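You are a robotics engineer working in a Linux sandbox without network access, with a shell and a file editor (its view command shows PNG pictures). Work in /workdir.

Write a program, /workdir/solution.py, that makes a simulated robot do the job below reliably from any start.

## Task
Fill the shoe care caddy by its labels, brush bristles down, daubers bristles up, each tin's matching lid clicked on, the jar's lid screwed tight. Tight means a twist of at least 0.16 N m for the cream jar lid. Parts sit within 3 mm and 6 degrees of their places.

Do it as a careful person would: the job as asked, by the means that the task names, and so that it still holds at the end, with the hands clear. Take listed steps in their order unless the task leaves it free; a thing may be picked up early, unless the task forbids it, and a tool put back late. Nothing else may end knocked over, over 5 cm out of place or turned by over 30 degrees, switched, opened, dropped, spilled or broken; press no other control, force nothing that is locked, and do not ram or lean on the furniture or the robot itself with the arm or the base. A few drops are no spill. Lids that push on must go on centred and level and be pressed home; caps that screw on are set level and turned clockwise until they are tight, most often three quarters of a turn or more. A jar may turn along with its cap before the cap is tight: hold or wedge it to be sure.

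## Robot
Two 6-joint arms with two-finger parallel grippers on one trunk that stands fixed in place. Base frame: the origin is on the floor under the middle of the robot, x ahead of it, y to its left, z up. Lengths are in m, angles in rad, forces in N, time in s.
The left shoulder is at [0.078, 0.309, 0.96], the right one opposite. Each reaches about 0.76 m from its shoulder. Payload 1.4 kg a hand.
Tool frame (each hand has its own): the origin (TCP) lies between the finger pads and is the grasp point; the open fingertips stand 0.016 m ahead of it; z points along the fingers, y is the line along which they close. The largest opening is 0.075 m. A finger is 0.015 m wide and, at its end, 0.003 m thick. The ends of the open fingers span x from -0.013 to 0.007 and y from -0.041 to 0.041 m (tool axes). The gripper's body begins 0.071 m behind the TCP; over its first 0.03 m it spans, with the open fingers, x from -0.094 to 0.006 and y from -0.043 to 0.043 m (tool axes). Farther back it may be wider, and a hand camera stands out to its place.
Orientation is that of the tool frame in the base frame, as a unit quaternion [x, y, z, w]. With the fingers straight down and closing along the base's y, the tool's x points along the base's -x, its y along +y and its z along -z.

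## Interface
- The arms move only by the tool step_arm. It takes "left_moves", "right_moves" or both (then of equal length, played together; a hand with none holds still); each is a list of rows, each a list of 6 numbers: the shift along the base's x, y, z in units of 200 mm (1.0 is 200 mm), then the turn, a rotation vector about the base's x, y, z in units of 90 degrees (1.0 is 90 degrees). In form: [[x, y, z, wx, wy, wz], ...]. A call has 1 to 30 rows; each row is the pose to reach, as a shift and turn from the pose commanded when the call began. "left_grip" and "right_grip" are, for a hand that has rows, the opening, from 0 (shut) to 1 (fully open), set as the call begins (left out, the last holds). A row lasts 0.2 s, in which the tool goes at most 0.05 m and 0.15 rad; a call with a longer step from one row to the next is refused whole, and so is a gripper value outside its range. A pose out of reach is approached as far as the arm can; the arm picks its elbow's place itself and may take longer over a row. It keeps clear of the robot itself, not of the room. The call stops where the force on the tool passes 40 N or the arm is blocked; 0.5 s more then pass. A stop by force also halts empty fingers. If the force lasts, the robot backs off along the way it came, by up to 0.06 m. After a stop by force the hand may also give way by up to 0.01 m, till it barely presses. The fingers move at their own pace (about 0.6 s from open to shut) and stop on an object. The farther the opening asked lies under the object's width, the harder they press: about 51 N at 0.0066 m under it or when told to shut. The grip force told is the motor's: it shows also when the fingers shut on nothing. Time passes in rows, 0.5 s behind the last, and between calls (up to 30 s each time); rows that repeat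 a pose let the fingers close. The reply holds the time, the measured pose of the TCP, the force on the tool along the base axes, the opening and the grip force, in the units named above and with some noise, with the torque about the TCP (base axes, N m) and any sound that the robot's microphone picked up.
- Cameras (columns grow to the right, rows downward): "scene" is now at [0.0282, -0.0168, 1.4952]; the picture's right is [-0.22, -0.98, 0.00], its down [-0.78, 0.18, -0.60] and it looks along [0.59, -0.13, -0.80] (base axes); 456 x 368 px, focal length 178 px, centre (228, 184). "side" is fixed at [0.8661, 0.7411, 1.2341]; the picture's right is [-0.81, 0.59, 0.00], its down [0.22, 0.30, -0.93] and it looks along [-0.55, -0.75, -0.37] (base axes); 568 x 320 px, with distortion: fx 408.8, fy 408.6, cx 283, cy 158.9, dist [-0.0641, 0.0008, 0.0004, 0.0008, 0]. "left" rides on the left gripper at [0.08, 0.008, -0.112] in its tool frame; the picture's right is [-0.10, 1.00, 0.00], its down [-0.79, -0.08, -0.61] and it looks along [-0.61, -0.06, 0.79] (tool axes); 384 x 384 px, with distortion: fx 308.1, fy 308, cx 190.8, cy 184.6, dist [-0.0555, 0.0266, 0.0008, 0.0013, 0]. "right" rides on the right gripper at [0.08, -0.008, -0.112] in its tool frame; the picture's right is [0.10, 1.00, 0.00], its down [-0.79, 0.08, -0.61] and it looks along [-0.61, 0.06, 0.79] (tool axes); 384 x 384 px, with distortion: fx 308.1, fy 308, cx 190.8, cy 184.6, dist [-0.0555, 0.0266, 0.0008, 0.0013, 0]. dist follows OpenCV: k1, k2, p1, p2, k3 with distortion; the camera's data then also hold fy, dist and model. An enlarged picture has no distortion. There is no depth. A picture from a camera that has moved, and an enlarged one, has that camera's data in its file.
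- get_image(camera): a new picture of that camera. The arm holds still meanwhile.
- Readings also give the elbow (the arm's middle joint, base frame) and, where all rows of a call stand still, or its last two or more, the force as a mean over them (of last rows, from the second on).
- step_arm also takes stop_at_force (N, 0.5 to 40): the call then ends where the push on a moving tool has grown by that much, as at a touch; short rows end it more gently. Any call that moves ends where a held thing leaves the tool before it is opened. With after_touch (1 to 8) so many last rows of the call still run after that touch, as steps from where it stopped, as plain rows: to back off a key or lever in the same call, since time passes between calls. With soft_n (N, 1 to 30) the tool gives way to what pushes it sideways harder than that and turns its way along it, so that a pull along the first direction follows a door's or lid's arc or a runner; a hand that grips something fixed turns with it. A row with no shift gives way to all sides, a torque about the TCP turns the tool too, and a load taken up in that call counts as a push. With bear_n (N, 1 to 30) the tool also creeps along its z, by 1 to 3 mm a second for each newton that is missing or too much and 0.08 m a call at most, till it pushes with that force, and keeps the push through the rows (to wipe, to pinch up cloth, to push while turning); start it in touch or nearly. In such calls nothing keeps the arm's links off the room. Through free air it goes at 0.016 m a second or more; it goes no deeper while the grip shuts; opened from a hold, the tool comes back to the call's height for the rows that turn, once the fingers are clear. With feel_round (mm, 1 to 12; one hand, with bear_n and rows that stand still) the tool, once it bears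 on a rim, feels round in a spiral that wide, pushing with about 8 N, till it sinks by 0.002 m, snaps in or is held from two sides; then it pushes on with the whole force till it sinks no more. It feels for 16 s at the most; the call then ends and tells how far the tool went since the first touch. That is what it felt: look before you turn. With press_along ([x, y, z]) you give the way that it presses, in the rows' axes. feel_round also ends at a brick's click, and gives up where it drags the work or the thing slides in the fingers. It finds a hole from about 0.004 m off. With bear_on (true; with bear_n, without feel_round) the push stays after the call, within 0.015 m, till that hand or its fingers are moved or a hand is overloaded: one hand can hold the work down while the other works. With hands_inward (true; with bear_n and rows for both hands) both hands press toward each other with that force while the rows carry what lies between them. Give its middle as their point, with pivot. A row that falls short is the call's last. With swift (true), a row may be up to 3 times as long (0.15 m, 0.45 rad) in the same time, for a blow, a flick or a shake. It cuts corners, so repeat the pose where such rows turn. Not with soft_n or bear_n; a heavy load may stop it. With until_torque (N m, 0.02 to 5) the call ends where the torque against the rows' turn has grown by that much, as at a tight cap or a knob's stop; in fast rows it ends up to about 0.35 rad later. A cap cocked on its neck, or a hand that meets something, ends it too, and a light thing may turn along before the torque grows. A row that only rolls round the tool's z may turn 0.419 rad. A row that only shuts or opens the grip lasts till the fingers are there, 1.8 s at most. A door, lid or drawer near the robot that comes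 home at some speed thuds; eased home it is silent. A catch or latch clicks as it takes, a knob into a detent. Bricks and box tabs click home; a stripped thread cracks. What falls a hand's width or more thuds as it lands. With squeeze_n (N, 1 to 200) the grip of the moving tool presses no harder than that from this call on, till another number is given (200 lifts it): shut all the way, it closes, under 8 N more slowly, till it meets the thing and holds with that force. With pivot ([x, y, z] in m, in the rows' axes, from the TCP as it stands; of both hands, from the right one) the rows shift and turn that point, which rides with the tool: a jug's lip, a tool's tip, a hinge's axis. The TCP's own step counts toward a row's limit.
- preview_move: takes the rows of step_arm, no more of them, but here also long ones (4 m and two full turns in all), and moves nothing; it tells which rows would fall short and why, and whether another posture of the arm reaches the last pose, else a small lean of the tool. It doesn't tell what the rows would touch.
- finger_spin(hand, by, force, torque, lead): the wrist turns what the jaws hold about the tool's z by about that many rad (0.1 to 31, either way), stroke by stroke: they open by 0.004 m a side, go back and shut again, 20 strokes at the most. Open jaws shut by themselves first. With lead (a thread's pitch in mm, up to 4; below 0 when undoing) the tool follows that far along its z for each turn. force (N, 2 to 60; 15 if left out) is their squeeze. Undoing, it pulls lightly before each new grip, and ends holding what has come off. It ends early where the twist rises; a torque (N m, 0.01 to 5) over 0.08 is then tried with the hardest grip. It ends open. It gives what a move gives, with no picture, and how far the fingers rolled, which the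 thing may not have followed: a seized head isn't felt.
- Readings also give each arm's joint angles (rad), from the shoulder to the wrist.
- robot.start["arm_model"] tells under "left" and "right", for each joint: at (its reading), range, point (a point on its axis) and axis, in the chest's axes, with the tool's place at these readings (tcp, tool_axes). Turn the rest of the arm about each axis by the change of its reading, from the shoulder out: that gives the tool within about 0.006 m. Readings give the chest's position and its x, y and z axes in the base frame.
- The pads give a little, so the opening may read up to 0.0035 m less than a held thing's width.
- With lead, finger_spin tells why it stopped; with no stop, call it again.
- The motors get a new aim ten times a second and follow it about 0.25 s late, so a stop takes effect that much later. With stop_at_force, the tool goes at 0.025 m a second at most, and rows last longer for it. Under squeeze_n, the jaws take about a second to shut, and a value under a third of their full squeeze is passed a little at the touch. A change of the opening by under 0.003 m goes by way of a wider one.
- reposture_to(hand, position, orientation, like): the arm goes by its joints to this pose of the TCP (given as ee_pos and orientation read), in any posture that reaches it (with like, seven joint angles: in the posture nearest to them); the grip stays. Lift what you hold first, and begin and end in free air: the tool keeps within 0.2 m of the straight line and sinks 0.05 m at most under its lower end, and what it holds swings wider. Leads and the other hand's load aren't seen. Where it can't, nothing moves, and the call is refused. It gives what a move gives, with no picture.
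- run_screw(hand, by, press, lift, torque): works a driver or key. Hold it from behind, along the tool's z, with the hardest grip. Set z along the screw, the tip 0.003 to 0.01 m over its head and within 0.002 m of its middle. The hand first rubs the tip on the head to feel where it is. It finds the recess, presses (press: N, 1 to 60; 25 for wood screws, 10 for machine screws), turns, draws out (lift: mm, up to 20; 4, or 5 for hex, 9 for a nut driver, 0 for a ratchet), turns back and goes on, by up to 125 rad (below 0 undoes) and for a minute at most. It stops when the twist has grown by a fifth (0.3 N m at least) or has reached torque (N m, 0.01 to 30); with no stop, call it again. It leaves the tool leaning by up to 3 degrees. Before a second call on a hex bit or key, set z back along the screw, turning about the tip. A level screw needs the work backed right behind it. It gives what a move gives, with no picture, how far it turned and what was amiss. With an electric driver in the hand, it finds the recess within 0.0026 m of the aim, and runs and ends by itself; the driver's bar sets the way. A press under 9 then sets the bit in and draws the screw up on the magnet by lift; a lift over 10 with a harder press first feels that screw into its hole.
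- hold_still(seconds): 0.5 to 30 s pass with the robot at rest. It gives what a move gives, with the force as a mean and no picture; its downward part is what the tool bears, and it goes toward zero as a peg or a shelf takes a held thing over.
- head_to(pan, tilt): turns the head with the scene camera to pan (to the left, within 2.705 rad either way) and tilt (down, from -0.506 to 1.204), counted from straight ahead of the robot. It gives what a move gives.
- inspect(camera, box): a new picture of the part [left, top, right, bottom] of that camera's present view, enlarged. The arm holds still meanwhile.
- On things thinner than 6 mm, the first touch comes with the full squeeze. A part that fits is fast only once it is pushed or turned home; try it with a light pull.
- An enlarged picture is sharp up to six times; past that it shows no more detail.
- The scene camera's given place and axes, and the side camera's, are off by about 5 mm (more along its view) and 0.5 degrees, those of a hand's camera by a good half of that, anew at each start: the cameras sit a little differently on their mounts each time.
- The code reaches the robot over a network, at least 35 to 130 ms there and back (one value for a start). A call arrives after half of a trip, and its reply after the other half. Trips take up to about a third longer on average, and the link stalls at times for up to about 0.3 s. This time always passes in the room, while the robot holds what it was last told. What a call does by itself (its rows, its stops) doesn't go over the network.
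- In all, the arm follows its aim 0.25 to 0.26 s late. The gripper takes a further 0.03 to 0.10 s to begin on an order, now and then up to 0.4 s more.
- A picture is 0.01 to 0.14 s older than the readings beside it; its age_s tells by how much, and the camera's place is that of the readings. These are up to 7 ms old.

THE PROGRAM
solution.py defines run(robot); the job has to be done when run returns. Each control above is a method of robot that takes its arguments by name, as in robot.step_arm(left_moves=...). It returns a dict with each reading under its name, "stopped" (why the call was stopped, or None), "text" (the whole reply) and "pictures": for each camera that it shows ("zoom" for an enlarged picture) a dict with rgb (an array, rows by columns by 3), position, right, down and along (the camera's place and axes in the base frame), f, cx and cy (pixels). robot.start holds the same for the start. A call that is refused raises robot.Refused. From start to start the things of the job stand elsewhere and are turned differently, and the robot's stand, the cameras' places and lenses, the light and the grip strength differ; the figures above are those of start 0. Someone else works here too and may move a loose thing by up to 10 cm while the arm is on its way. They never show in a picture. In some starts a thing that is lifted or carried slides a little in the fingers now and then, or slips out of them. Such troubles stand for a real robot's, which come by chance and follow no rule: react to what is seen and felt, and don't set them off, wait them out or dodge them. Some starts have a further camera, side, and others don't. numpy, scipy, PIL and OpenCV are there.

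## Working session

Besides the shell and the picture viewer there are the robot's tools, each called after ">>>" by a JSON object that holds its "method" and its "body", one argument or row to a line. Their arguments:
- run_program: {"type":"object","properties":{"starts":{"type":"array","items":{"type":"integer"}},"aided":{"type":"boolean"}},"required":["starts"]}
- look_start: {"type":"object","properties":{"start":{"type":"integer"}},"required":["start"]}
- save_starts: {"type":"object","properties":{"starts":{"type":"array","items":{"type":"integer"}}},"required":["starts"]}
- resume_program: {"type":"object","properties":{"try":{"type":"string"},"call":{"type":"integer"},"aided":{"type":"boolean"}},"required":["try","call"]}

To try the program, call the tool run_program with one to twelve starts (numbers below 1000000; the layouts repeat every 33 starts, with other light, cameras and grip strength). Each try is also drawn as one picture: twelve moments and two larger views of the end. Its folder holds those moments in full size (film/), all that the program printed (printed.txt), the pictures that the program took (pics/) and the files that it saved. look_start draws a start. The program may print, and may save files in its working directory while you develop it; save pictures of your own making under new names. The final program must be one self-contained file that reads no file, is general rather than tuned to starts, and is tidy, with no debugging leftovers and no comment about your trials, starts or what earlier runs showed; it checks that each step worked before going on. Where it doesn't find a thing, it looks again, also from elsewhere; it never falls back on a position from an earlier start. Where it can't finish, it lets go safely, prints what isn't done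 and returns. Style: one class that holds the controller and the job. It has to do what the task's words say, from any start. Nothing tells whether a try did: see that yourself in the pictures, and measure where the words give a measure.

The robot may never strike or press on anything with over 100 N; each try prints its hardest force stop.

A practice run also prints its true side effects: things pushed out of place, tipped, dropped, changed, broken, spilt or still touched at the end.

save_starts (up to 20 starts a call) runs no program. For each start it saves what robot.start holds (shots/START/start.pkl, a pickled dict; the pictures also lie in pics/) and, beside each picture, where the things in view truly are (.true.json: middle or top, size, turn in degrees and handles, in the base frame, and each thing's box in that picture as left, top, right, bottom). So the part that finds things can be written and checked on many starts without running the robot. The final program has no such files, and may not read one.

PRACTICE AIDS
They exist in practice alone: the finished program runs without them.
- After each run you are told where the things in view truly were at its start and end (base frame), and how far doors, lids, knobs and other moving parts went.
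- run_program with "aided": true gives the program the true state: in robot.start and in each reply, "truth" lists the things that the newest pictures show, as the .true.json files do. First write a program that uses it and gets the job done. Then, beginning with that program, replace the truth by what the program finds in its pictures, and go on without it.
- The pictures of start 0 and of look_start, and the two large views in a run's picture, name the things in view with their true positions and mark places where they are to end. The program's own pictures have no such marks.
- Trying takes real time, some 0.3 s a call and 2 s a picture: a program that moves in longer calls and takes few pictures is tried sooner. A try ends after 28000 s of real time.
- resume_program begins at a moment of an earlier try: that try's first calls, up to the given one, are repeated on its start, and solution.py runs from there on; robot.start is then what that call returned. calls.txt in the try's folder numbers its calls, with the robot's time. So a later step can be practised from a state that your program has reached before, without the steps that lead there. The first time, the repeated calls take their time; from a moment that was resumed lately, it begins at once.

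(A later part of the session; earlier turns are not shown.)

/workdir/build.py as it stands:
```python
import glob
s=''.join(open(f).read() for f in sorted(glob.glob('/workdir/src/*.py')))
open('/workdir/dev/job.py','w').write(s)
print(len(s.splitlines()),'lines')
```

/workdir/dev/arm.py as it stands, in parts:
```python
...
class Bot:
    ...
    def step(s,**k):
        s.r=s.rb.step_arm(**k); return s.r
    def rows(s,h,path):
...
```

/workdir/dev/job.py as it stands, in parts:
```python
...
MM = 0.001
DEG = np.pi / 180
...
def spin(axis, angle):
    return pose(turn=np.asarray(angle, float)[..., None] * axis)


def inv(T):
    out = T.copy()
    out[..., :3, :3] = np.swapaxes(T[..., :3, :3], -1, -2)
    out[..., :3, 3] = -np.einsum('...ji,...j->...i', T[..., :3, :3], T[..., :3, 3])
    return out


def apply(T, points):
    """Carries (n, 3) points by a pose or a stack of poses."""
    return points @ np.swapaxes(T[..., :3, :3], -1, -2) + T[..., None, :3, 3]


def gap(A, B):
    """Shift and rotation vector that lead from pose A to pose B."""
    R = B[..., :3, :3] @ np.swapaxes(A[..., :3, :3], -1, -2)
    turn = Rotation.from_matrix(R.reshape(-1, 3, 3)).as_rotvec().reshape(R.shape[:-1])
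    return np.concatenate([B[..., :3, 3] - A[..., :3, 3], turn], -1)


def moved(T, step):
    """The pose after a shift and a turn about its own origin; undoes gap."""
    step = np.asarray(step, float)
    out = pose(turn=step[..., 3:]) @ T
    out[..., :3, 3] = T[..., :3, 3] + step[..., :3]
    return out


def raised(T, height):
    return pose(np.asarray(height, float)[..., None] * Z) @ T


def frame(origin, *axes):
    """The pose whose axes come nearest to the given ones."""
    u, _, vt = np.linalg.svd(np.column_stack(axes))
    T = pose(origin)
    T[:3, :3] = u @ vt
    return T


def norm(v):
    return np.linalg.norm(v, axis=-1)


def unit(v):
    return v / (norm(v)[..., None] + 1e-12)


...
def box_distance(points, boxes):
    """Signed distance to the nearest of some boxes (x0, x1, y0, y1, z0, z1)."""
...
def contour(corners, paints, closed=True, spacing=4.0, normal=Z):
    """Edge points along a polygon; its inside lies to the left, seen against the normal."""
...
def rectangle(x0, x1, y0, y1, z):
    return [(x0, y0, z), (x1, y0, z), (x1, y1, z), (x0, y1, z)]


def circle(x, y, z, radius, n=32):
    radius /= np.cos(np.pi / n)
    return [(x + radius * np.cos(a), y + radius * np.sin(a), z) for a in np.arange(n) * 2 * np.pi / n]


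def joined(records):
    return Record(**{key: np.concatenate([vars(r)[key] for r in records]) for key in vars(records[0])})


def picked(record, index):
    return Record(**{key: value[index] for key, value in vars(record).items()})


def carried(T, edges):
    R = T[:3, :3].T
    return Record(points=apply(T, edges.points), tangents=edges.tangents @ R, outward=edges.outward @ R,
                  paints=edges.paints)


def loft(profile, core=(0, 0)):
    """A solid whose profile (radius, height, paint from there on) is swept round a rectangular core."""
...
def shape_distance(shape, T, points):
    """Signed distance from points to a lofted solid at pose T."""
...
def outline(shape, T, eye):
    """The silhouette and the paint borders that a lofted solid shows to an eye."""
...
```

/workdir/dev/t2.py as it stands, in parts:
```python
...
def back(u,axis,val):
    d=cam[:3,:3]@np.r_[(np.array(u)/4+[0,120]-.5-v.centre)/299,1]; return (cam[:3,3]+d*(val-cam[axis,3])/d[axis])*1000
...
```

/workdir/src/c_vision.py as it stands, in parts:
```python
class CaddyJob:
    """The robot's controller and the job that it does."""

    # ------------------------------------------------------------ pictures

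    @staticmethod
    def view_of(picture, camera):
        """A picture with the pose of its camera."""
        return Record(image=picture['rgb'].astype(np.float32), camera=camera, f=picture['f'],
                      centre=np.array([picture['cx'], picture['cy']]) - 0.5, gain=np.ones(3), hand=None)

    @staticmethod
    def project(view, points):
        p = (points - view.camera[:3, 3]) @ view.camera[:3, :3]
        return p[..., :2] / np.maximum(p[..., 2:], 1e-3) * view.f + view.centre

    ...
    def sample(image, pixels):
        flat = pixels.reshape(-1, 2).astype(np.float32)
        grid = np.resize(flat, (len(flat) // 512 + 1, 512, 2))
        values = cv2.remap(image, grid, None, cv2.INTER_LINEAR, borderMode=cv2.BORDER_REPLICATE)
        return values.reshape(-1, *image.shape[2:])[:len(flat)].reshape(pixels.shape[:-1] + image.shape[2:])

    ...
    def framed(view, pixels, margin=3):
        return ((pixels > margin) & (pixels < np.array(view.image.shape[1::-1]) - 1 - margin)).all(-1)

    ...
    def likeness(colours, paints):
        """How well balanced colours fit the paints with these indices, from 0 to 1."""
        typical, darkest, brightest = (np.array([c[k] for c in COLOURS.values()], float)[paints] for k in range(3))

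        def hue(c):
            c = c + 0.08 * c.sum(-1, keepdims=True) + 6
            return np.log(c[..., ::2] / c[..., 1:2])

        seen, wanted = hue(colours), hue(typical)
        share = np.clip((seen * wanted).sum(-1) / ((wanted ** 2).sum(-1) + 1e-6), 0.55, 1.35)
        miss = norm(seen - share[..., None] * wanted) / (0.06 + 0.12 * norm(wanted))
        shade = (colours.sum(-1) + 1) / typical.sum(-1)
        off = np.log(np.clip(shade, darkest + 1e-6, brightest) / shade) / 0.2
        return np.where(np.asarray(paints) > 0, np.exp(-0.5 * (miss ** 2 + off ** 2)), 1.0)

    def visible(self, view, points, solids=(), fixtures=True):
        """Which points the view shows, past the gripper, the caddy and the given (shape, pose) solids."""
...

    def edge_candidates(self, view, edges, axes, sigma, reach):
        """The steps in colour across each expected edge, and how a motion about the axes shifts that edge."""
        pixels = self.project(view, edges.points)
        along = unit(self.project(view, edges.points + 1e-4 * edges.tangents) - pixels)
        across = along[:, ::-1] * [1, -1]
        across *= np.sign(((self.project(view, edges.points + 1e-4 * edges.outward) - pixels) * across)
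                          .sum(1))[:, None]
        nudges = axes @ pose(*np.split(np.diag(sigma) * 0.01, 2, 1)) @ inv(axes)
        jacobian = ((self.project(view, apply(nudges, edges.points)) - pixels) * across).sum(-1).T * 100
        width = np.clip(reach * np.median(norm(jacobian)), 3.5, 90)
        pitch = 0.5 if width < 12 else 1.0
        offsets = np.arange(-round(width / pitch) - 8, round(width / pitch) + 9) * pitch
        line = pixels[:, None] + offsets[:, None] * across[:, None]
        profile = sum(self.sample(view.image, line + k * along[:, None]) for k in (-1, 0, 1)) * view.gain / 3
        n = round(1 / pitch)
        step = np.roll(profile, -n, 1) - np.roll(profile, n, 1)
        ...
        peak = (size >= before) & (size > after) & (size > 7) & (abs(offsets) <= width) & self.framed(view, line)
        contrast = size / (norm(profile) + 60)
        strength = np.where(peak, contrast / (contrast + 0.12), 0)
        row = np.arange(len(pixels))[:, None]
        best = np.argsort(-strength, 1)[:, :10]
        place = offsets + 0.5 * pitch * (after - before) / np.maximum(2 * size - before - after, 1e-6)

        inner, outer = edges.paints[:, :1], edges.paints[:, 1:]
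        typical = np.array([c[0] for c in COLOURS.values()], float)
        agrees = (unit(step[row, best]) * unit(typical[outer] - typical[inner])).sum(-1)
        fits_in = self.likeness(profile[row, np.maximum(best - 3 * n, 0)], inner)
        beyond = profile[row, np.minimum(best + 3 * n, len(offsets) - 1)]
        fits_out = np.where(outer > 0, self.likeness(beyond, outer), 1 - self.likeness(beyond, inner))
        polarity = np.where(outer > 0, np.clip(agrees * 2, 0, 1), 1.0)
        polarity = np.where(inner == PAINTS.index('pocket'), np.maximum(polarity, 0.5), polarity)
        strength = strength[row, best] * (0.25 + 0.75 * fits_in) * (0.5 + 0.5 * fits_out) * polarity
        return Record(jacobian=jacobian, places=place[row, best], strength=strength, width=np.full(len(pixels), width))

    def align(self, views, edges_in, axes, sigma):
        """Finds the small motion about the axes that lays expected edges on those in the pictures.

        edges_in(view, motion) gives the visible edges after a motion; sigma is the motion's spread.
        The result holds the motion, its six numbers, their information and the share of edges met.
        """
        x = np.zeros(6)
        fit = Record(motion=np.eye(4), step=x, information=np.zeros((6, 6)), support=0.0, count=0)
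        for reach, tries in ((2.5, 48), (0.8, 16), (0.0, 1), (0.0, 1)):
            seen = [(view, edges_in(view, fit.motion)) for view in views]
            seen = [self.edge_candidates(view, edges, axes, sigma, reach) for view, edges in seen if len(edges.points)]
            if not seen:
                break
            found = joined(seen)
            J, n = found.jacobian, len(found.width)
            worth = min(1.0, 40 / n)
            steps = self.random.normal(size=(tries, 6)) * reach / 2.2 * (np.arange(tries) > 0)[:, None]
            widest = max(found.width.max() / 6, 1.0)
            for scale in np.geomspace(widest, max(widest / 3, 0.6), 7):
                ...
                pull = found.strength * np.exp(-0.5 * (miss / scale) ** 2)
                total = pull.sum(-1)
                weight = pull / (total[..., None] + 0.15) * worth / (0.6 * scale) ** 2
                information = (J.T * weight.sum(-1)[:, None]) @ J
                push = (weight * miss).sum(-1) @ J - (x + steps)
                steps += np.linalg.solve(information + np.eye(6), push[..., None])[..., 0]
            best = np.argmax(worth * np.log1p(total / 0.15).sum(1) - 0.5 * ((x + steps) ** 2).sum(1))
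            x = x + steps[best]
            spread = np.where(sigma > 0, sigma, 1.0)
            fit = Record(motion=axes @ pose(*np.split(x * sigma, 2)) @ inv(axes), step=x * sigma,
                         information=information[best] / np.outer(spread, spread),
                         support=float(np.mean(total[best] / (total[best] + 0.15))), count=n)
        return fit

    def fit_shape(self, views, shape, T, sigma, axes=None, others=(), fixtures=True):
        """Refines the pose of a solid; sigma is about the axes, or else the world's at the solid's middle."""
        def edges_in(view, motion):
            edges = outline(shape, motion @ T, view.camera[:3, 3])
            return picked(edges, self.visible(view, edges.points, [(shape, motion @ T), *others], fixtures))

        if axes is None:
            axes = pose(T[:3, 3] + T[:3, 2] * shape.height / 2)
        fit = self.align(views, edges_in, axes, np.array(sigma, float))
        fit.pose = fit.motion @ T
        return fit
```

View /workdir/v.png

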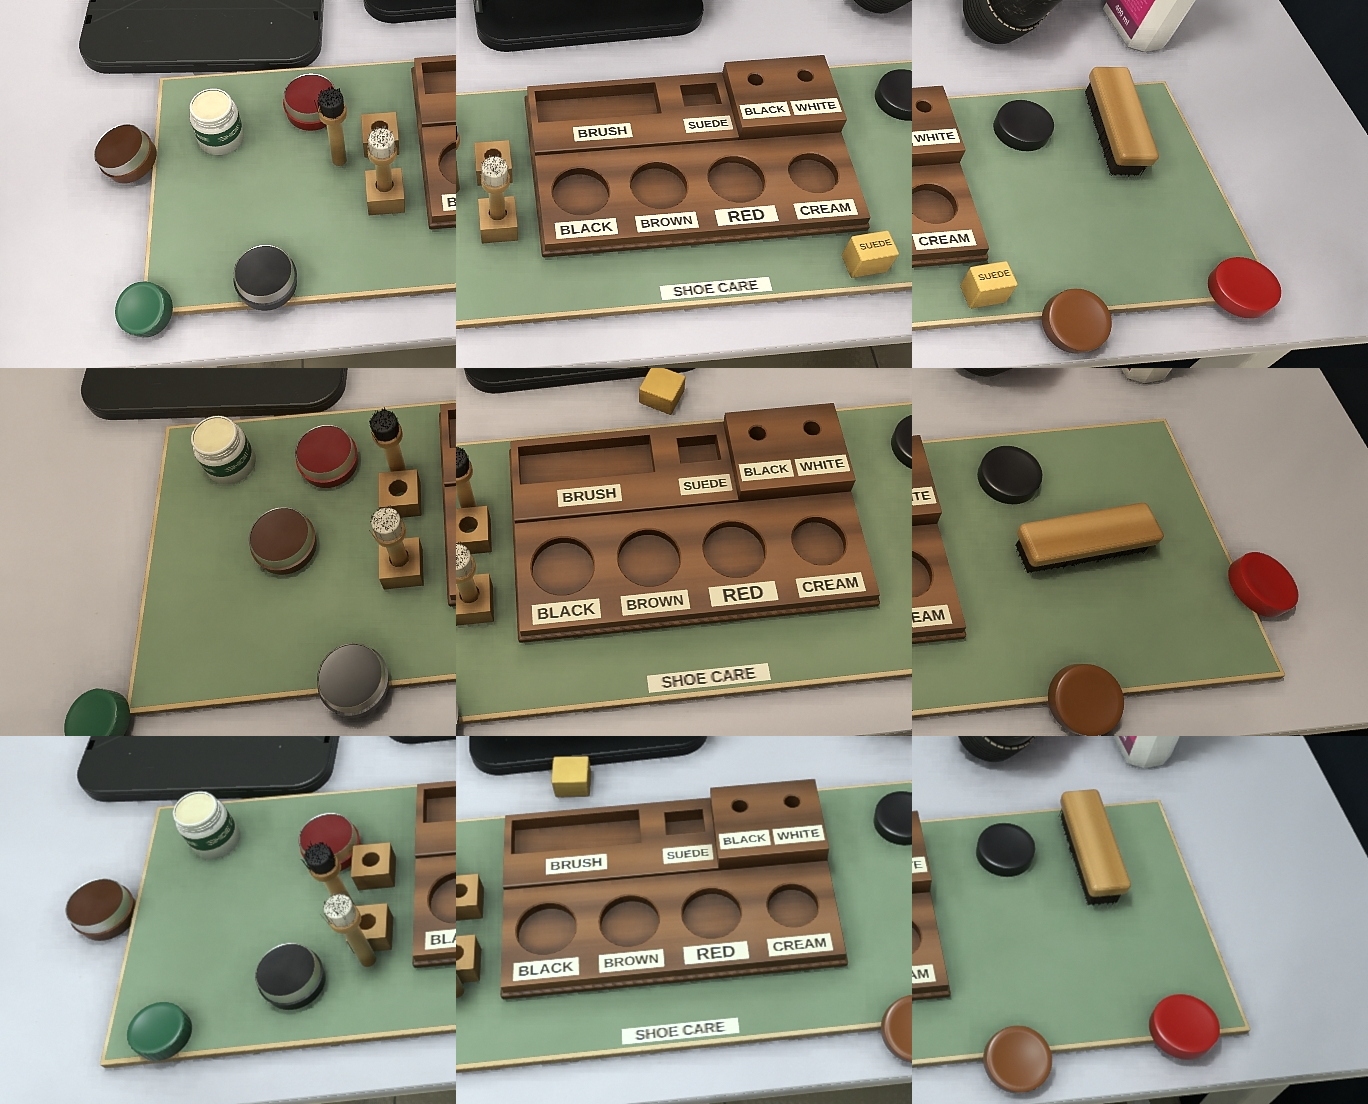

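```bash
cd /workdir; df -h . | tail -1; cat > src/a_head2.py <<'E'
# ---------------------------------------------------------------- the robot

JOINT_LOW = np.array([-2.58, -1.536, 0.42, -1.536, 0.035, -2.059]) + 0.04
JOINT_HIGH = np.array([2.58, 2.059, 3.054, 1.536, 3.107, 2.059]) - 0.04
JOINT_MIDDLE = np.array([0.3, 0.6, 1.3, 0.9, np.pi / 2, 0])
UPPER_ARM, FOREARM, FOREARM_RISE = 0.264, 0.245, 0.06
PLATFORM = np.array([-0.3, 0.16, -0.42, 0.42, 0.0, 0.893])
FINGERS_DOWN = spin(Y, np.pi)
FULL_OPENING = 75.2 * MM

# How far a joint's aim must lead it to overcome friction, and half the play in its gear.
FRICTION_LEAD = np.array([0.4, 1.2, 1.2, 0.8, 0.8, 0.7]) * DEG
PLAY = 0.2 * DEG

# An arm's errors: joint zeros, joint gains, gear play, the arm's stand, and a rest that holds only nearby.
ERROR_MEAN = np.r_[np.zeros(12), np.array([0.2, 0.08, 0.05, 0.12, 0.12, 0.2]) * DEG, np.zeros(12)]
ERROR_SPREAD = np.r_[np.array([1.0, 1.0, 1.2, 2.5, 2.5, 2.5]) * DEG, [0.003, 0.005, 0.005, 0.012, 0.012, 0.004],
                     [0.08 * DEG] * 6, [10 * MM] * 3, [0.8 * DEG] * 3, [0.7 * MM] * 3, [0.18 * DEG] * 3]

# The finger's silhouette in the hand camera: tool x, distance outside the pad, tool z.
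FINGER_OUTLINE = [(7, 23.4, -54.2), (7, 6.7, -14.3), (7, 1.8, 12.8), (4.8, 0, 15.1), (-8, 0, 14.1), (-40.5, 0, -33.3)]
NIP = np.array([-0.5, 0, 11]) * MM

# Balls (x, y, z, radius) round a shut finger and round the gripper's body, each with a margin.
FINGER_BALLS = np.array([(x, thick / 2, z, thick / 2 + margin) for z, thick, margin, xs in (
    (14, 2.5, 1.2, (-7, 0, 6)), (7, 3.5, 1.5, (-11, -3, 5)), (0, 4.5, 2, (-16, -6, 5)), (-8, 6, 2, (-21, -9, 4)),
    (-17, 8, 3, (-26, -12, 3)), (-29, 13, 3, (-32, -15, 1)), (-43, 19, 3, (-39, -20, -2)),
    (-58, 25, 3, (-47, -26, -5))) for x in xs]) * MM
BODY_BALLS = np.array([(x, y, -82, 16) for x in (-85, -58, -30, -3) for y in (-34, 0, 34)]
                      + [(-44, 0, -118, 35), (-44, 0, -155, 35), (10, 0, -122, 12), (34, 0, -119, 11),
                         (56, 0, -116, 11), (80, 0, -112, 24)]) * MM


def links(side, q):
    """Shoulder, elbow, wrist, hand and tool of an arm, from its stand, for joint angles or stacks of them."""
    shoulder = spin(Z, -side * q[..., 0]) @ pose(0.02 * X, q[..., 1:2] * Y)
    elbow = shoulder @ pose(UPPER_ARM * Z, (q[..., 2:3] - np.pi / 2) * Y)
    wrist = elbow @ pose(FOREARM * X + FOREARM_RISE * Z, q[..., 3:4] * Y)
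    hand = wrist @ pose(0.074 * X, side * (q[..., 4:5] - np.pi / 2) * Z)
    tool = hand @ spin(X, -side * q[..., 5]) @ pose((0.1663, 0, -0.044), np.pi / 2 * Y)
    return shoulder, elbow, wrist, hand, tool


def joints(side, tool):
    """Joint angles for tool poses given from the arm's stand; NaN where out of reach."""
    hand = tool[..., :3, 3] - 0.044 * tool[..., :3, 0] - 0.1663 * tool[..., :3, 2]
    azimuth = np.arctan2(hand[..., 1], hand[..., 0])
    M = spin(Z, -azimuth) @ tool @ spin(Y, -np.pi / 2)
    pitch = np.arctan2(-M[..., 2, 0], M[..., 0, 0])
    out = norm(hand[..., :2]) - 0.02 - 0.074 * np.cos(pitch)
    up = hand[..., 2] + 0.074 * np.sin(pitch)
    forearm = np.hypot(FOREARM, FOREARM_RISE)
    cosine = (out ** 2 + up ** 2 - UPPER_ARM ** 2 - forearm ** 2) / (2 * UPPER_ARM * forearm)
    bend = np.arccos(np.where(abs(cosine) <= 1, cosine, np.nan))
    lean = np.arctan2(out, up) - np.arctan2(forearm * np.sin(bend), UPPER_ARM + forearm * np.cos(bend))
    elbow = bend + np.arctan2(FOREARM_RISE, FOREARM)
    return np.stack([-side * azimuth, lean, elbow, pitch - lean - elbow + np.pi / 2,
                     np.pi / 2 + side * np.arcsin(np.clip(M[..., 1, 0], -1, 1)),
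                     -side * np.arctan2(-M[..., 1, 2], M[..., 1, 1])], -1)


def joint_room(q):
    """The least distance of any joint from its limits; negative when out of reach."""
    return np.nan_to_num(np.minimum(q - JOINT_LOW, JOINT_HIGH - q).min(-1), nan=-1.0)


E
cat > src/b_tables.py <<'E'
# ---------------------------------------------------------------- the work station

# Each paint's colour once the board is balanced to its own, and the shades it takes in shadow and gloss.
COLOURS = {
    'any': ((128, 128, 128), 0.0, 9.0),
    'board': ((137, 158, 125), 0.4, 1.5),
    'rim': ((200, 170, 120), 0.4, 1.5),
    'wood': ((140, 88, 54), 0.3, 1.6),
    'pocket': ((100, 60, 38), 0.2, 2.0),
    'paper': ((240, 235, 215), 0.4, 1.3),
    'metal': ((190, 190, 180), 0.4, 1.5),
    'black': ((42, 42, 42), 0.1, 2.2),
    'brown': ((110, 68, 46), 0.3, 1.8),
    'red': ((160, 42, 42), 0.3, 1.9),
    'green': ((55, 110, 80), 0.3, 1.7),
    'china': ((225, 220, 205), 0.4, 1.3),
    'cream': ((235, 220, 180), 0.4, 1.3),
    'beech': ((195, 145, 80), 0.35, 1.5),
    'yellow': ((210, 180, 85), 0.35, 1.4),
}
PAINTS = list(COLOURS)
TYPICAL, DARKEST, BRIGHTEST = (np.array([c[k] for c in COLOURS.values()], float) for k in range(3))

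BOARD_HEIGHT = 0.76
TABLE = np.array([-190, 600, -800, 800, -50, -11]) * MM
BOARD = np.array([-152.5, 112.5, -410, 410, -11, 0]) * MM
STANDS = [(10, 190), (-55, 190)]
FIXTURES = np.array([(-94, 94, -153, 153, 0, 8), (-91, 8, -150, 150, 0, 21), (8, 91, -150, 150, 0, 27),
                     (8, 91, -150, -48, 0, 42)] + [(x - 16, x + 16, y - 16, y + 16, 0, 25) for x, y in STANDS]) * MM
GROUND = np.vstack([TABLE, BOARD, FIXTURES])
# The shoe rack, its spare shelf, the shoes and the spray bottle stand behind the board.
KEEP_OUT = np.array([(178, 450, -55, 205, -11, 175), (125, 450, 215, 470, -11, 5), (190, 450, -380, -55, -11, 160),
                     (165, 260, -465, -365, -11, 245)]) * MM
WORK_AREA = np.array([-190, 175, -530, 540, -11, 60]) * MM

LABELS = joined([contour(rectangle(*label), ('paper', 'wood'), spacing=5.0) for label in (
    [(-86.8, -69.6, y - 28.15, y + 28.15, 22.5) for y in (111, 37, -37, -111)]
    + [(17.2, 34.5, 54.4, 110.6, 27.9), (17.2, 34.5, -44.2, 2.1, 27.9),
       (17.2, 34.5, -97.3, -50.9, 42.9), (17.2, 34.5, -147.3, -100.9, 42.9)])])
LANDMARKS = joined(
    [LABELS,
     contour(rectangle(-145.7, -131.6, -50.1, 50.1, 0.5), ('paper', 'board'), spacing=6.0),
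     contour(rectangle(-148.8, 108.8, -406.3, 406.3, 0.3), ('board', 'rim'), spacing=12.0)]
    + [contour(rim, ('pocket', 'wood'), spacing=6.0) for rim in (
        [circle(-36.5, y, 21, 26.9) for y in (111, 37, -37)]
        + [circle(-36.5, -111, 21, 23.3), circle(65.5, -73.8, 42, 7.4, 14), circle(65.5, -123.8, 42, 7.4, 14),
           rectangle(43.7, 83.9, 21.5, 143.3, 27), rectangle(50.3, 77.5, -39.6, -2.4, 27)])])


def tin_shape(paint):
    return loft([(0, 0, paint), (26, 0, paint), (26, 12, paint), (27.3, 12.1, paint), (27.3, 14, paint),
                 (25.3, 14.1, 'metal'), (25.3, 27, 'metal'), (24.7, 27, paint), (0, 27, paint)])


def lid_shape(paint, radius, height):
    return loft([(0, 0, paint), (radius, 0, paint), (radius, height - 2, paint), (radius - 0.6, height - 0.6, paint),
                 (radius - 2, height, paint), (0, height, paint)])


def dauber_shape(paint):
    return loft([(0, 0, 'beech'), (6.5, 0, 'beech'), (6.5, 68, 'beech'), (11, 72, 'beech'), (11, 80, 'beech'),
                 (9.5, 80, paint), (9.5, 99, paint), (0, 99, paint)])


JAR = loft([(0, 0, 'china'), (22.5, 0, 'china'), (22.5, 16, 'green'), (22.5, 33, 'china'), (22.5, 38, 'china'),
            (19.5, 39, 'china'), (19.5, 52, 'china'), (17.5, 52, 'cream'), (0, 52, 'cream')])
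BRUSH = loft([(0, 0, 'black'), (1, 0, 'black'), (1, 21, 'beech'), (4, 21, 'beech'), (5, 23, 'beech'),
              (5, 34, 'beech'), (4, 36.2, 'beech'), (2, 37, 'beech'), (0, 37, 'beech')], core=(55, 14))
BLOCK = loft([(0, 0, 'yellow'), (1, 0, 'yellow'), (2, 1, 'yellow'), (2, 33, 'yellow'), (1, 34, 'yellow'),
              (0, 34, 'yellow')], core=(16, 11))


def part(name, kind, shape, grips, slot=None, depth=0, on=None):
    """A thing to stow: gripped at these heights, it goes so deep into its slot (x, y, rim) or on another part."""
    seat = pose((np.array(slot) - depth * Z) * MM, np.pi / 2 * Z) if slot else None
    return Record(name=name, kind=kind, shape=shape, grips=np.array(grips) * MM, seat=seat, depth=depth * MM, on=on,
                  pose=None, done=False, failures=0)


def all_parts():
    parts = []
    for paint, y in (('black', 111), ('brown', 37), ('red', -37)):
        tin = part(f'{paint} tin', 'tin', tin_shape(paint), (20,), (-36.5, y, 21), 9)
        parts += [tin, part(f'{paint} lid', 'lid', lid_shape(paint, 28.5, 15), (7, 9), depth=13, on=tin)]
    jar = part('cream jar', 'jar', JAR, (22, 29), (-36.5, -111, 21), 9)
    return parts + [
        jar, part('jar lid', 'cap', lid_shape('green', 23, 16), (7, 9), depth=11, on=jar),
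        part('brush', 'brush', BRUSH, (27, 30), (63.8, 82.4, 27), 15),
        part('suede block', 'block', BLOCK, (17, 22, 26), (63.9, -21, 27), 15),
        part('black dauber', 'dauber', dauber_shape('black'), (74,), (65.5, -73.8, 42), 30),
        part('white dauber', 'dauber', dauber_shape('china'), (74,), (65.5, -123.8, 42), 30)]


def ground_height(points):
    height = np.full(points.shape[:-1], TABLE[5])
    for box in GROUND[1:]:
        over = ((points[..., :2] > box[0:4:2]) & (points[..., :2] < box[1:4:2])).all(-1)
        height = np.where(over, np.maximum(height, box[5]), height)
    return height


def grounded(shape, T):
    """The poses lifted or lowered till the solid touches the table, the board or the caddy."""
    points = apply(T, np.vstack([shape.hull, shape.skin.points[::2]]))
    return raised(T, (ground_height(points) - points[..., 2]).max(-1))


def resting_turns(shape):
    """The ways a solid can rest, each in several yaws and about its middle: upright, on a side, upside down."""
    half_turn = spin(Z, np.arange(12) * 15 * DEG)
    full_turn = spin(Z, np.arange(16) * 22.5 * DEG)
    upright = half_turn[:1] if shape.round else half_turn
    sides = [spin(X, np.pi / 2)] + ([spin(Y, np.pi / 2)] if not shape.round and shape.half[0] < shape.height else [])
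    lying = np.concatenate([full_turn @ side for side in sides])
    return [turns @ pose(-shape.height / 2 * Z) for turns in (upright, lying, upright @ spin(X, np.pi))]


def middle(shape, T):
    return T[..., :3, 3] + T[..., :3, 2] * shape.height / 2


E
python - <<'E'
s=open('/workdir/src/c_vision.py').read()
s=s.replace('''class CaddyJob:
    """The robot's controller and the job that it does."""

''','')
s=s.replace("""        typical, darkest, brightest = (np.array([c[k] for c in COLOURS.values()], float)[paints] for k in range(3))

""","")
s=s.replace("hue(typical)","hue(TYPICAL[paints])").replace("/ typical.sum(-1)","/ TYPICAL[paints].sum(-1)").replace("darkest + 1e-6, brightest","DARKEST[paints] + 1e-6, BRIGHTEST[paints]")
s=s.replace("""        typical = np.array([c[0] for c in COLOURS.values()], float)
""","").replace("typical[outer] - typical[inner]","TYPICAL[outer] - TYPICAL[inner]")
s=s.replace("def edge_candidates(self, view, edges, axes, sigma, reach)","def edge_candidates(self, view, edges, axes, spread, reach)").replace("np.diag(sigma) * 0.01","spread.T * 0.01")
s=s.replace("def align(self, views, edges_in, axes, sigma)","def align(self, views, edges_in, axes, spread)").replace("axes, sigma, reach) for","axes, spread, reach)\n                    for")
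s=s.replace("""after a motion; sigma is the motion's spread.
        The result holds the motion, its six numbers, their information and the share of edges met.""","""after a motion; spread is a root of the motion's
        covariance. The result holds the motion, its six numbers, their covariance and the share of edges met.""")
s=s.replace("information=np.zeros((6, 6)), support=0.0, count=0)","covariance=spread @ spread.T, support=0.0, count=0)")
s=s.replace("""            spread = np.where(sigma > 0, sigma, 1.0)
            fit = Record(motion=axes @ pose(*np.split(x * sigma, 2)) @ inv(axes), step=x * sigma,
                         information=information[best] / np.outer(spread, spread),
""","""            fit = Record(motion=axes @ pose(*np.split(spread @ x, 2)) @ inv(axes), step=spread @ x,
                         covariance=spread @ np.linalg.solve(information[best] + np.eye(6), spread.T),
""")
s=s.replace("""            axes = pose(T[:3, 3] + T[:3, 2] * shape.height / 2)
        fit = self.align(views, edges_in, axes, np.array(sigma, float))
""","""            axes = pose(middle(shape, T))
        spread = np.diag(np.array(sigma) * np.repeat([MM, DEG], 3))
        if shape.round:
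            own = axes[:3, :3].T @ T[:3, 2]
            spread[3:] -= np.outer(own, own) @ spread[3:]
        fit = self.align(views, edges_in, axes, spread)
""").replace("sigma is about the axes, or else the world's at the solid's middle","sigma (mm, degrees) is about the axes, or else about its middle")
s+='''    def colour_fit(self, view, shape, T, others=()):
        """How well the solid's paints show where expected, less how far they spill past its outline."""
        eye = view.camera[:3, 3]
        solids = [(shape, T), *others]
        points = apply(T, shape.skin.points)
        facing = (shape.skin.normals @ T[:3, :3].T * unit(eye - points)).sum(1)
        shown = (facing > 0.15) & self.visible(view, points, solids)
        edges = outline(shape, T, eye)
        edges = picked(edges, (edges.paints[:, 1] == 0) & self.visible(view, edges.points, solids))
        if shown.sum() < 12 or len(edges.points) < 6:
            return 0.0
        paints = shape.skin.paints[shown]
        fits = self.likeness(self.sample(view.image, self.project(view, points[shown])) * view.gain, paints)
        weight = facing[shown] / np.sqrt(np.bincount(paints, facing[shown])[paints])
        beyond = self.sample(view.image, self.project(view, edges.points + 4 * MM * unit(edges.outward)))
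        spill = self.likeness(beyond * view.gain, edges.paints[:, 0])
        return float(np.average(fits, weights=weight) - 0.4 * spill.mean())

    def balance(self, view, gain):
        """Scales the view's colours so that the board has its own; keeps the given gain if it is out of sight."""
        grid = np.mgrid[BOARD[0] + 0.01:BOARD[1]:0.012, BOARD[2] + 0.01:BOARD[3]:0.012, :1].reshape(3, -1).T
        grid = grid[(ground_height(grid) < MM) & self.visible(view, grid)]
        red, green, blue = colours = self.sample(view.image, self.project(view, grid)).T
        board = (green > red) & (green < 1.35 * red) & (green > 1.08 * blue) & (green < 1.7 * blue) & (green > 60)
        view.gain = TYPICAL[PAINTS.index('board')] / np.median(colours[:, board], 1) if board.sum() > 12 else gain

    def label_contrast(self, view, motions):
        """How much brighter than their surroundings the labels look after each motion of the caddy."""
        light = np.log(cv2.GaussianBlur(view.image[..., 2], (0, 0), 1.5) + 15)
        labels = picked(LABELS, slice(None, None, 3))
        inside, outside = (self.project(view, apply(motions, labels.points + step * MM * labels.outward))
                           for step in (-3.5, 4.5))
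        contrast = np.clip(self.sample(light, inside) - self.sample(light, outside), -0.5, 0.7)
        shown = self.framed(view, inside) & self.framed(view, outside)
        return (contrast * shown).sum(-1)

    def fit_landmarks(self, view, axes, spread, guess=np.eye(4)):
        """The motion from where the view expects the caddy and the board to where it shows them."""
        def edges_in(seen_from, motion):
            edges = carried(motion @ guess, marks)
            return picked(edges, self.framed(seen_from, self.project(seen_from, edges.points)))

        from_guess = Record(**{**vars(view), 'camera': inv(guess) @ view.camera})
        marks = picked(LANDMARKS, self.visible(from_guess, LANDMARKS.points, self.solids()))
        fit = self.align([view], edges_in, axes, spread)
        fit.motion = fit.motion @ guess
        return fit

'''
open('/workdir/src/c_vision.py','w').write(s)
E
cat > src/c_aaa.py <<'E'
class CaddyJob:
    """The robot's controller and the job that it does."""

    def __init__(self, robot):
        self.robot = robot
        self.random = np.random.default_rng(0)
        self.parts = all_parts()
        self.arms = [self.new_arm('left', 1), self.new_arm('right', -1)]
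        self.base = np.eye(4)
        self.scene = None
        self.reply = robot.start

    def solids(self, *without):
        """Shape and pose of each part whose place is known."""
        return [(p.shape, p.pose) for p in self.parts if p.pose is not None and not any(p is w for w in without)]

E
cat > src/d_survey.py <<'E'
    # ------------------------------------------------------------ finding things

    def zoom(self, camera, lens, pixels, most=6.0):
        """An enlarged picture of the camera that just takes in these pixels of its plain view."""
        size = np.array(lens['rgb'].shape[1::-1], float)
        low, high = pixels.min(0), pixels.max(0)
        half = size / 2 * np.clip(((high - low) / size).max(), 1 / most, 1)
        centre = np.clip((low + high) / 2, half, size - half)
        box = np.r_[centre - half, centre + half].round().astype(int).tolist()
        return self.call('inspect', camera=camera, box=box)['pictures']['zoom']

    def scene_view(self, points, tiles=1):
        """One view of these points through the head camera, joined from enlarged pictures side by side."""
        pixels = self.project(self.view_of(self.scene.lens, self.scene.camera), points)
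        (left, top), (right, bottom) = pixels.min(0), pixels.max(0)
        cuts = np.linspace(left, right, tiles + 1)
        parts = [self.view_of(self.zoom('scene', self.scene.lens, np.array([(a - 2, top), (b + 2, bottom)])),
                              self.scene.camera) for a, b in zip(cuts, cuts[1:])]
        view = parts[0]
        if tiles > 1:
            size = np.array(view.image.shape[1::-1])
            low = np.min([-p.centre * view.f / p.f for p in parts], 0)
            high = np.max([(size - 1 - p.centre) * view.f / p.f for p in parts], 0)
            grid = np.stack(np.meshgrid(np.arange(low[0], high[0]), np.arange(low[1], high[1])), -1)
            spots = [grid * p.f / view.f + p.centre for p in parts]
            inside = [np.minimum(s, size - 1 - s).min(-1) for s in spots]
            image = np.choose(np.argmax(inside, 0)[..., None], [self.sample(p.image, s) for p, s in zip(parts, spots)])
            view = Record(**{**vars(view), 'image': image, 'centre': -low})
        self.balance(view, self.scene.gain)
        self.scene.gain = view.gain
        return view

    def find_caddy(self):
        """Finds the caddy by its labels and makes its frame that of the job."""
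        for pan in (0.0, -0.5, 0.5):
            self.call('head_to', pan=pan, tilt=1.0)
            lens = self.call('get_image', camera='scene')['pictures']['scene']
            camera = frame(lens['position'], lens['right'], lens['down'], lens['along'])
            self.scene = Record(lens=lens, camera=camera, gain=np.ones(3))
            view = self.scene_view(apply(spin(Z, pan), np.array(rectangle(0.2, 0.7, -0.42, 0.3, BOARD_HEIGHT))))
            places = apply(spin(Z, pan), np.mgrid[0.28:0.66:0.005, -0.32:0.22:0.005, :1].reshape(3, -1).T)
            guesses = []
            for yaw in np.arange(-24, 25, 4) * DEG:
                tries = pose(places + BOARD_HEIGHT * Z, (pan + yaw) * Z)
                contrast = self.label_contrast(view, tries)
                guesses.append((contrast.max(), tries[contrast.argmax()]))
            caddy = max(guesses, key=lambda guess: guess[0])[1]
            view.camera = inv(caddy) @ camera
            self.balance(view, view.gain)
            fit = self.fit_landmarks(view, np.eye(4), np.diag([4 * MM, 4 * MM, 12 * MM, 0.4 * DEG, 0.4 * DEG, 2 * DEG]))
            if fit.support > 0.35:
                caddy = caddy @ fit.motion
                self.scene.camera = inv(caddy) @ camera
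                self.base = inv(pose(caddy[:3, 3], np.arctan2(caddy[1, 0], caddy[0, 0]) * Z))
                return True
        return False

    def overview(self):
        """A sharp view of the whole work area through the head camera."""
        corners = np.array(rectangle(*WORK_AREA[:5]) + rectangle(*WORK_AREA[:4], WORK_AREA[5]))
        view = self.scene_view(corners, tiles=3)
        fit = self.fit_landmarks(view, np.eye(4), np.diag([1.5 * MM, 1.5 * MM, 5 * MM] + [0.3 * DEG] * 3))
        if fit.support > 0.3:
            view.camera = self.scene.camera = inv(fit.motion) @ view.camera
        return view

    def paint_maps(self, view):
        colours = cv2.GaussianBlur(view.image, (0, 0), 0.8) * view.gain
        wanted = np.unique(np.concatenate([p.shape.paints for p in self.parts]))
        return {paint: self.likeness(colours, paint).astype(np.float32) for paint in wanted}

    def guesses(self, view, maps, shape, turns, places, count):
        """The likeliest few poses, by colour alone, of a solid that rests at one of the places."""
        found = []
        for turn in turns:
            origins = places + Z * (ground_height(places) - apply(turn, shape.hull)[:, 2].min())[:, None]
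            scores = np.zeros(len(origins))
            for group in np.array_split(np.argsort(origins[:, 1]), 4):
                eye = view.camera[:3, 3] - origins[group].mean(0)
                skin = picked(shape.skin, slice(None, None, 3))
                points = apply(turn, skin.points)
                shown = ((skin.normals @ turn[:3, :3].T * unit(eye - points)).sum(1) > 0.25)
                edges = picked(outline(shape, turn, eye), slice(None, None, 3))
                edges = picked(edges, edges.paints[:, 1] == 0)
                for spots, paints, weight in (
                        (points[shown], skin.paints[shown], 1.0),
                        (edges.points + 7 * MM * unit(edges.outward), edges.paints[:, 0], -0.5)):
                    for paint in np.unique(paints):
                        pixels = self.project(view, origins[group, None] + spots[paints == paint])
                        hits = self.sample(maps[paint], pixels) * self.framed(view, pixels)
                        scores[group] += weight * hits.sum(1) / len(paints)
            for _ in range(count):
                best = scores.argmax()
                found.append((scores[best], pose(origins[best]) @ turn))
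                scores[norm(origins - origins[best]) < 0.025] = -1
        chosen = []
        for score, T in sorted(found, key=lambda guess: -guess[0]):
            if score > 0.12 and all(norm(middle(shape, T) - middle(shape, other)) > 0.025 for other in chosen):
                chosen.append(T)
        return chosen[:count]

    @staticmethod
    def leanings(shape, T):
        """The pose level and, near the board's edge, tipped over that edge."""
        centre = middle(shape, T)
        over = np.maximum(BOARD[0:4:2] - centre[:2], centre[:2] - BOARD[1:4:2])
        ways = [np.sign(centre[k]) * (X, Y)[k] for k in (0, 1) if -0.015 < over[k] < 0.035 + shape.core[0]]
        ways += [unit(sum(ways))] if len(ways) == 2 else []
        turns = [np.zeros(3)] + [np.cross(Z, way) * (20 if shape.core[0] < 0.03 else 9) * DEG for way in ways]
        poses = pose(centre, turns) @ pose(-centre) @ T
        poses[0] = raised(T, ground_height(centre) - apply(T, shape.hull)[:, 2].min())
        poses[1:] = grounded(shape, poses[1:])
        return poses

    def judged(self, view, part, T, sigma, others=()):
        """A refined pose of the part, with a merit from its edges and its colours."""
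        fit = self.fit_shape([view], part.shape, T, sigma, others=others)
        fit.part = part
        fit.merit = fit.support + self.colour_fit(view, part.shape, fit.pose, others) if fit.count > 12 else 0.0
        return fit

    def sightings(self, view, maps, part, others):
        """Poses at which the view may show the part, each with its merit."""
        shape = part.shape
        places = np.mgrid[WORK_AREA[0]:WORK_AREA[1]:0.006, WORK_AREA[2]:WORK_AREA[3]:0.006, :1].reshape(3, -1).T
        places = places[box_distance(places, KEEP_OUT) > 0.005]
        main = np.bincount(shape.skin.paints).argmax()
        near = cv2.dilate(cv2.blur(maps[main], (5, 5)), np.ones((15, 15)))
        pixels = self.project(view, places + (ground_height(places) + shape.height / 2)[:, None] * Z)
        places = places[self.framed(view, pixels) & (self.sample(near, pixels) > 0.4)]
        tries = [pose((x * MM, y * MM, 0)) for x, y in STANDS if part.kind == 'dauber']
        found = []
        for oddness, turns, count in zip((0.0, 0.08, 0.16), resting_turns(shape), (3, 2, 1)):
            for T in self.guesses(view, maps, shape, turns, places, count) if len(places) > 4 else ():
                tries += list(self.leanings(shape, T))
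            for T in tries:
                fit = self.judged(view, part, T, (3.5, 3.5, 1.5, 3.5, 3.5, 6), others)
                fit.merit -= oddness + (0.15 if ground_height(middle(shape, T)) > MM and part.kind != 'dauber' else 0)
                found.append(fit)
            tries = []
        return found

    def find_parts(self, view, wanted):
        """Gives each wanted part the best pose that the view offers and no likelier part claims."""
        maps = self.paint_maps(view)
        others = self.solids(*wanted)
        found = [fit for part in wanted for fit in self.sightings(view, maps, part, others)]
        for part in wanted:
            part.pose = None
        for fit in sorted(found, key=lambda fit: -fit.merit):
            part = fit.part
            if part.pose is None and fit.merit > 0.6:
                skin = apply(fit.pose, part.shape.skin.points)
                if all(np.mean(shape_distance(shape, T, skin) < -MM) < 0.04 for shape, T in self.solids()):
                    part.pose = fit.pose
        return found

E
cat > src/e_arm.py <<'E'
    # ------------------------------------------------------------ the arms

    def new_arm(self, name, side):
        start = self.robot.start
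        stand = pose((0.06, 0.3 * side, 0.96))
        lens = start['pictures'][name]
        right, along = np.array([-0.0975 * side, 0.9952, 0]), np.array([-0.609, -0.0597 * side, 0.791])
        q = np.delete(start[f'{name}_joint angles'], 2)
        return Record(name=name, side=side, stand=stand, q=q, aim=stand @ links(side, q)[-1],
                      lead=np.array([-FRICTION_LEAD, FRICTION_LEAD]), slack=np.zeros(6),
                      error=ERROR_MEAN.copy(), covariance=np.diag(ERROR_SPREAD ** 2), seen_at=q,
                      lens=lens, mount=frame((0.0802, 0.008 * side, -0.1116), right, np.cross(along, right), along),
                      gain=np.ones(3), opening=start[f'{name}_grip_width'], held=None, hold=None)

    def call(self, control, **arguments):
        """Uses one of the robot's controls and takes in the readings that come back."""
        self.reply = reply = getattr(self.robot, control)(**arguments)
        for arm in self.arms:
            if f'{arm.name}_ee_pos' in reply:
                tool = links(arm.side, np.delete(reply[f'{arm.name}_joint angles'], 2))[-1]
                tool[:3, 3] = reply[f'{arm.name}_ee_pos'] - arm.stand[:3, 3]
                q = joints(arm.side, tool)
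                arm.slack = self.slack_at(arm, q)
                arm.q, arm.opening = q, reply[f'{arm.name}_grip_width']
        return reply

    @staticmethod
    def slack_at(arm, q):
        """On which side of its play each gear will lie once the motor has gone to q."""
        return np.clip(arm.slack - (q - arm.q) / PLAY, -1, 1)

    def links_at(self, arm, q, error=None):
        """Where the arm's links truly are at motor angles q."""
        e = arm.error if error is None else error
        angles = q + e[..., :6] + e[..., 6:12] * (q - JOINT_MIDDLE) + e[..., 12:18] * self.slack_at(arm, q)
        stand = self.base @ arm.stand @ pose(e[..., 18:21], e[..., 21:24])
        chain = [stand @ link for link in links(arm.side, angles)]
        chain[-1] = moved(chain[-1], e[..., 24:] * self.nearness(arm, q)[..., None])
        return chain

    @staticmethod
    def nearness(arm, q):
        return np.exp(-norm(q - arm.seen_at) / 0.4)

    def tool_at(self, arm, q=None):
        return self.links_at(arm, arm.q if q is None else q)[-1]

    def motors_for(self, arm, tool):
        """Motor angles that truly bring the tool to these poses; NaN where out of reach."""
        e = arm.error
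        stand = inv(self.base @ arm.stand @ pose(e[18:21], e[21:24]))
        rest = np.zeros(6)
        for _ in range(2):
            angles = joints(arm.side, stand @ moved(tool, -rest))
            q = (angles - e[:6] + e[6:12] * JOINT_MIDDLE) / (1 + e[6:12])
            way = q - (arm.q + e[12:18] * arm.slack)
            q = np.where(abs(way) < 0.02 * DEG, arm.q, q + e[12:18] * np.sign(way))
            rest = e[24:] * np.nan_to_num(self.nearness(arm, q))[..., None]
        return q

    def run_rows(self, aims, **options):
        """Leads each arm's motors through its list of aims, in rows that the robot accepts."""
        count = max(len(q) for _, q in aims)
        poses = [np.concatenate([arm.aim[None], arm.stand @ links(arm.side, np.array(q))[-1][
            np.minimum(np.arange(count), len(q) - 1)]]) for arm, q in aims]
        steps = np.array([gap(T[:-1], T[1:]) for T in poses])
        cuts = np.maximum(norm(steps[..., :3]) / 0.046, norm(steps[..., 3:]) / 0.14).max(0).astype(int) + 1
        poses = [np.array([moved(T[k], step[k] * (i + 1) / n) for k, n in enumerate(cuts) for i in range(n)])
                 for T, step in zip(poses, steps)]
        for first in range(0, cuts.sum(), 30):
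            rows = {}
            for (arm, _), T in zip(aims, poses):
                chunk = T[first:first + 30]
                rows[f'{arm.name}_moves'] = (gap(arm.aim, chunk) / np.repeat([0.2, np.pi / 2], 3)).tolist()
                arm.aim = chunk[-1]
            reply = self.call('step_arm', **rows, **options)
            if reply['stopped'] or any('out of reach' in key for key in reply):
                for arm, _ in aims:
                    arm.aim = arm.stand @ links(arm.side, arm.q)[-1]
                return False
        return True

    def glide(self, arm, path, rest=4, **options):
        """Follows a path of motor angles, with each aim far enough ahead to overcome the joint's friction."""
        path = np.array(path)
        start = arm.q
        steps = np.diff(np.vstack([start, path]), axis=0)
        heading = np.sign(steps) * (abs(steps).sum(0) > 0.03 * DEG)
        slack_aim = arm.lead.mean(0)
        aims = path + np.where(heading > 0, arm.lead[1], np.where(heading < 0, arm.lead[0], slack_aim))
        aims = np.clip([*aims, *[aims[-1]] * rest, path[-1] + slack_aim], JOINT_LOW - 0.035, JOINT_HIGH + 0.035)
        return self.run_rows([(arm, aims)], **options)

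    def learn_friction(self, arm, start, goal):
        """Corrects each joint's lead by how far it fell short of its goal in a free move."""
        for j in np.nonzero(abs(goal - start) > 0.03 * DEG)[0]:
            way = int(goal[j] > start[j])
            short = np.clip(goal[j] - arm.q[j], -1.5 * DEG, 1.5 * DEG)
            if abs(arm.q[j] - start[j]) < 0.03 * DEG:
                short += np.sign(short) * 0.06 * DEG
            arm.lead[way, j] += 0.8 * short
            width = np.clip(arm.lead[1, j] - arm.lead[0, j], *np.array([1.0, 2.8]) * FRICTION_LEAD[j])
            arm.lead[1 - way, j] = arm.lead[way, j] + (width if way == 0 else -width)

    def straight(self, arm, goal, pace=0.012):
        """Motor angles along a straight line to the tool pose, or None if that leaves the arm's reach."""
        start = self.tool_at(arm)
        step = gap(start, goal)
        count = int(max(norm(step[:3]) / pace, norm(step[3:]) / (5 * pace))) + 1
        path = self.motors_for(arm, moved(start, step * np.arange(1, count + 1)[:, None] / count))
        return path if joint_room(path).min() > -0.03 else None

    def settle(self, arm, goal, within=1.0 * MM, tries=3):
        """Brings the tool to a nearby pose in free air; tells whether it got there."""
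        for _ in range(tries):
            path = self.straight(arm, goal)
            start = arm.q if path is None or len(path) == 1 else path[-2]
            if path is None or not self.glide(arm, path):
                return False
            self.learn_friction(arm, start, path[-1])
            miss = gap(self.tool_at(arm), goal)
            if norm(miss[:3]) < within and norm(miss[3:]) < within * 12:
                return True
        return norm(miss[:3]) < 3 * within

    def grip(self, arm, opening, rows=3, **options):
        self.call('step_arm', **{f'{arm.name}_moves': [[0] * 6] * rows,
                                 f'{arm.name}_grip': float(np.clip(opening / FULL_OPENING, 0, 1))}, **options)

    def parked(self, arm):
        """Motor angles with the hand beside the robot, out of the head camera's view of the table."""
        return joints(arm.side, pose((0.11, 0.23 * arm.side, 0.04), 1.1 * arm.side * Z) @ FINGERS_DOWN)

    # ------------------------------------------------------------ the hand cameras

    def gripper_mask(self, arm, view):
        """Marks the pixels that the fingers (1) and the gripper's body (2) cover."""
        seen_from_tool = Record(**{**vars(view), 'camera': arm.mount})
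        finger = np.array(FINGER_OUTLINE + [(-66, 0, -70), (7, 0, -70), (7, 25, -70)]) * MM + arm.opening / 2 * Y
        body = np.array([(8, y, z) for y in (-80, 80) for z in (-54, -100)]) * MM
        mask = np.zeros(view.image.shape[:2], np.uint8)
        for value, corners in ((1, finger), (1, finger * (1, -1, 1)), (2, body)):
            pixels = np.clip(self.project(seen_from_tool, corners), -4000, 4000).round().astype(np.int32)
            cv2.fillConvexPoly(mask, cv2.convexHull(pixels), value)
        return cv2.dilate(mask, np.ones((5, 5))).astype(np.float32)

    def hand_view(self, arm, around=None):
        """A picture through the hand camera, whole or enlarged round some points."""
        plain = self.view_of(arm.lens, self.tool_at(arm) @ arm.mount)
        pixels = np.array([(0, 0), plain.image.shape[1::-1]]) if around is None else self.project(plain, around)
        picture = self.zoom(arm.name, arm.lens, pixels, most=3.0)
        view = self.view_of(picture, self.tool_at(arm) @ arm.mount)
        view.hand = Record(mask=self.gripper_mask(arm, view), tool=self.tool_at(arm), opening=arm.opening)
        self.balance(view, arm.gain)
        arm.gain = view.gain
        return view

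    def fit_mount(self, arm, views):
        """Finds the hand camera's true place on the gripper from the outlines of the fingers."""
        sides = []
        for side in (-1, 1):
            corners = (np.array(FINGER_OUTLINE) + arm.opening / MM / 2 * Y) * (1, side, 1)
            sides += [contour(corners[:3], ('black', 'any'), False, 2.5, side * X),
                      contour(corners[2:], ('black', 'any'), False, 2.5, -Y)]
            sides[-1].outward = np.cross(sides[-1].tangents, Y)
            sides[-2].outward = np.tile(side * Y, (len(sides[-2].points), 1))
        edges = joined(sides)
        views = [Record(**{**vars(view), 'camera': arm.mount}) for view in views]
        fit = self.align(views, lambda _, motion: carried(motion, edges), arm.mount,
                         np.diag([2 * MM, 2 * MM, 4 * MM] + [0.3 * DEG] * 3))
        if fit.support > 0.2:
            arm.mount = inv(fit.motion) @ arm.mount
        return fit

    def calibrate(self, arm, view):
        """Learns the arm's errors from where its camera sees the caddy and the board."""
        fade = np.r_[np.ones(24), [self.nearness(arm, arm.q)] * 6]
        arm.error, arm.seen_at = arm.error * fade, arm.q
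        arm.covariance = arm.covariance * np.outer(fade, fade) + np.diag((1 - fade ** 2) * ERROR_SPREAD ** 2)

        def linearised(error):
            tools = self.links_at(arm, arm.q, error + np.vstack([np.zeros(30), 1e-5 * np.eye(30)]))[-1]
            J = gap(tools[0], tools[1:]).T / 1e-5
            noise = np.diag(np.repeat([0.15 * MM, 0.05 * DEG], 3) ** 2)
            return tools[0], J, J @ arm.covariance @ J.T + noise

        tool, J, covariance = linearised(arm.error)
        view.camera, view.hand.tool = tool @ arm.mount, tool
        axes, spread = pose(tool[:3, 3]), np.linalg.cholesky(covariance)
        if np.trace(covariance[:3, :3]) < (7 * MM) ** 2:
            fit = self.fit_landmarks(view, axes, spread)
        else:
            tries = axes @ pose(*np.split(self.random.normal(size=(30000, 6)) @ spread.T, 2, 1)) @ inv(axes)
            near = np.diag([3 * MM, 3 * MM, 8 * MM] + [1.5 * DEG] * 3)
            fit = max((self.fit_landmarks(view, axes, near, guess)
                       for guess in tries[np.argsort(-self.label_contrast(view, tries))[:6]]),
                      key=lambda fit: fit.support * fit.count)
        if fit.support < 0.3 or fit.count < 15:
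            return fit
        seen, error = inv(fit.motion) @ tool, arm.error
        for _ in range(3):
            tool, J, covariance = linearised(error)
            gain = arm.covariance @ J.T @ np.linalg.inv(covariance)
            error = arm.error + gain @ (gap(tool, seen) + J @ (error - arm.error))
        arm.error = error
        arm.covariance = arm.covariance - gain @ (covariance - fit.covariance) @ gain.T
        view.camera, view.hand.tool = seen @ arm.mount, seen
        return fit

E
python build.py
cat > dev/t4.py <<'E'
from dbg import *
class Fake:
    def __init__(s,o,st): s.o=o; s.start=st
NAMES={'black tin':'black wax tin','brown tin':'brown wax tin','red tin':'red wax tin','black lid':'black wax lid','brown lid':'brown wax lid','red lid':'red wax lid','cream jar':'shoe cream jar','jar lid':'cream jar lid','brush':'horsehair brush','suede block':'suede block','black dauber':'black dauber','white dauber':'white dauber'}
E
cat > solution.py <<'E'
import sys; sys.path.insert(0,'/workdir/dev')
from dbg import *
def run(robot):
    J=CaddyJob(robot); t0=time.time()
    J.run_rows([(a,np.linspace(a.q,J.parked(a),8)[1:]) for a in J.arms])
    ok=J.find_caddy(); v=J.overview(); t1=time.time()
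    v.image=v.image.round().astype(np.uint8)
    pickle.dump(dict(view=v,base=J.base,truth=J.reply.get('truth'),keys=list(J.reply)),open('over.pkl','wb'))
    print(ok,inv(J.base)[:3,3]*1000,round(t1-t0))
E
```

```text
/dev/vda        252G  1.8G   80G   3% /
958 lines
```

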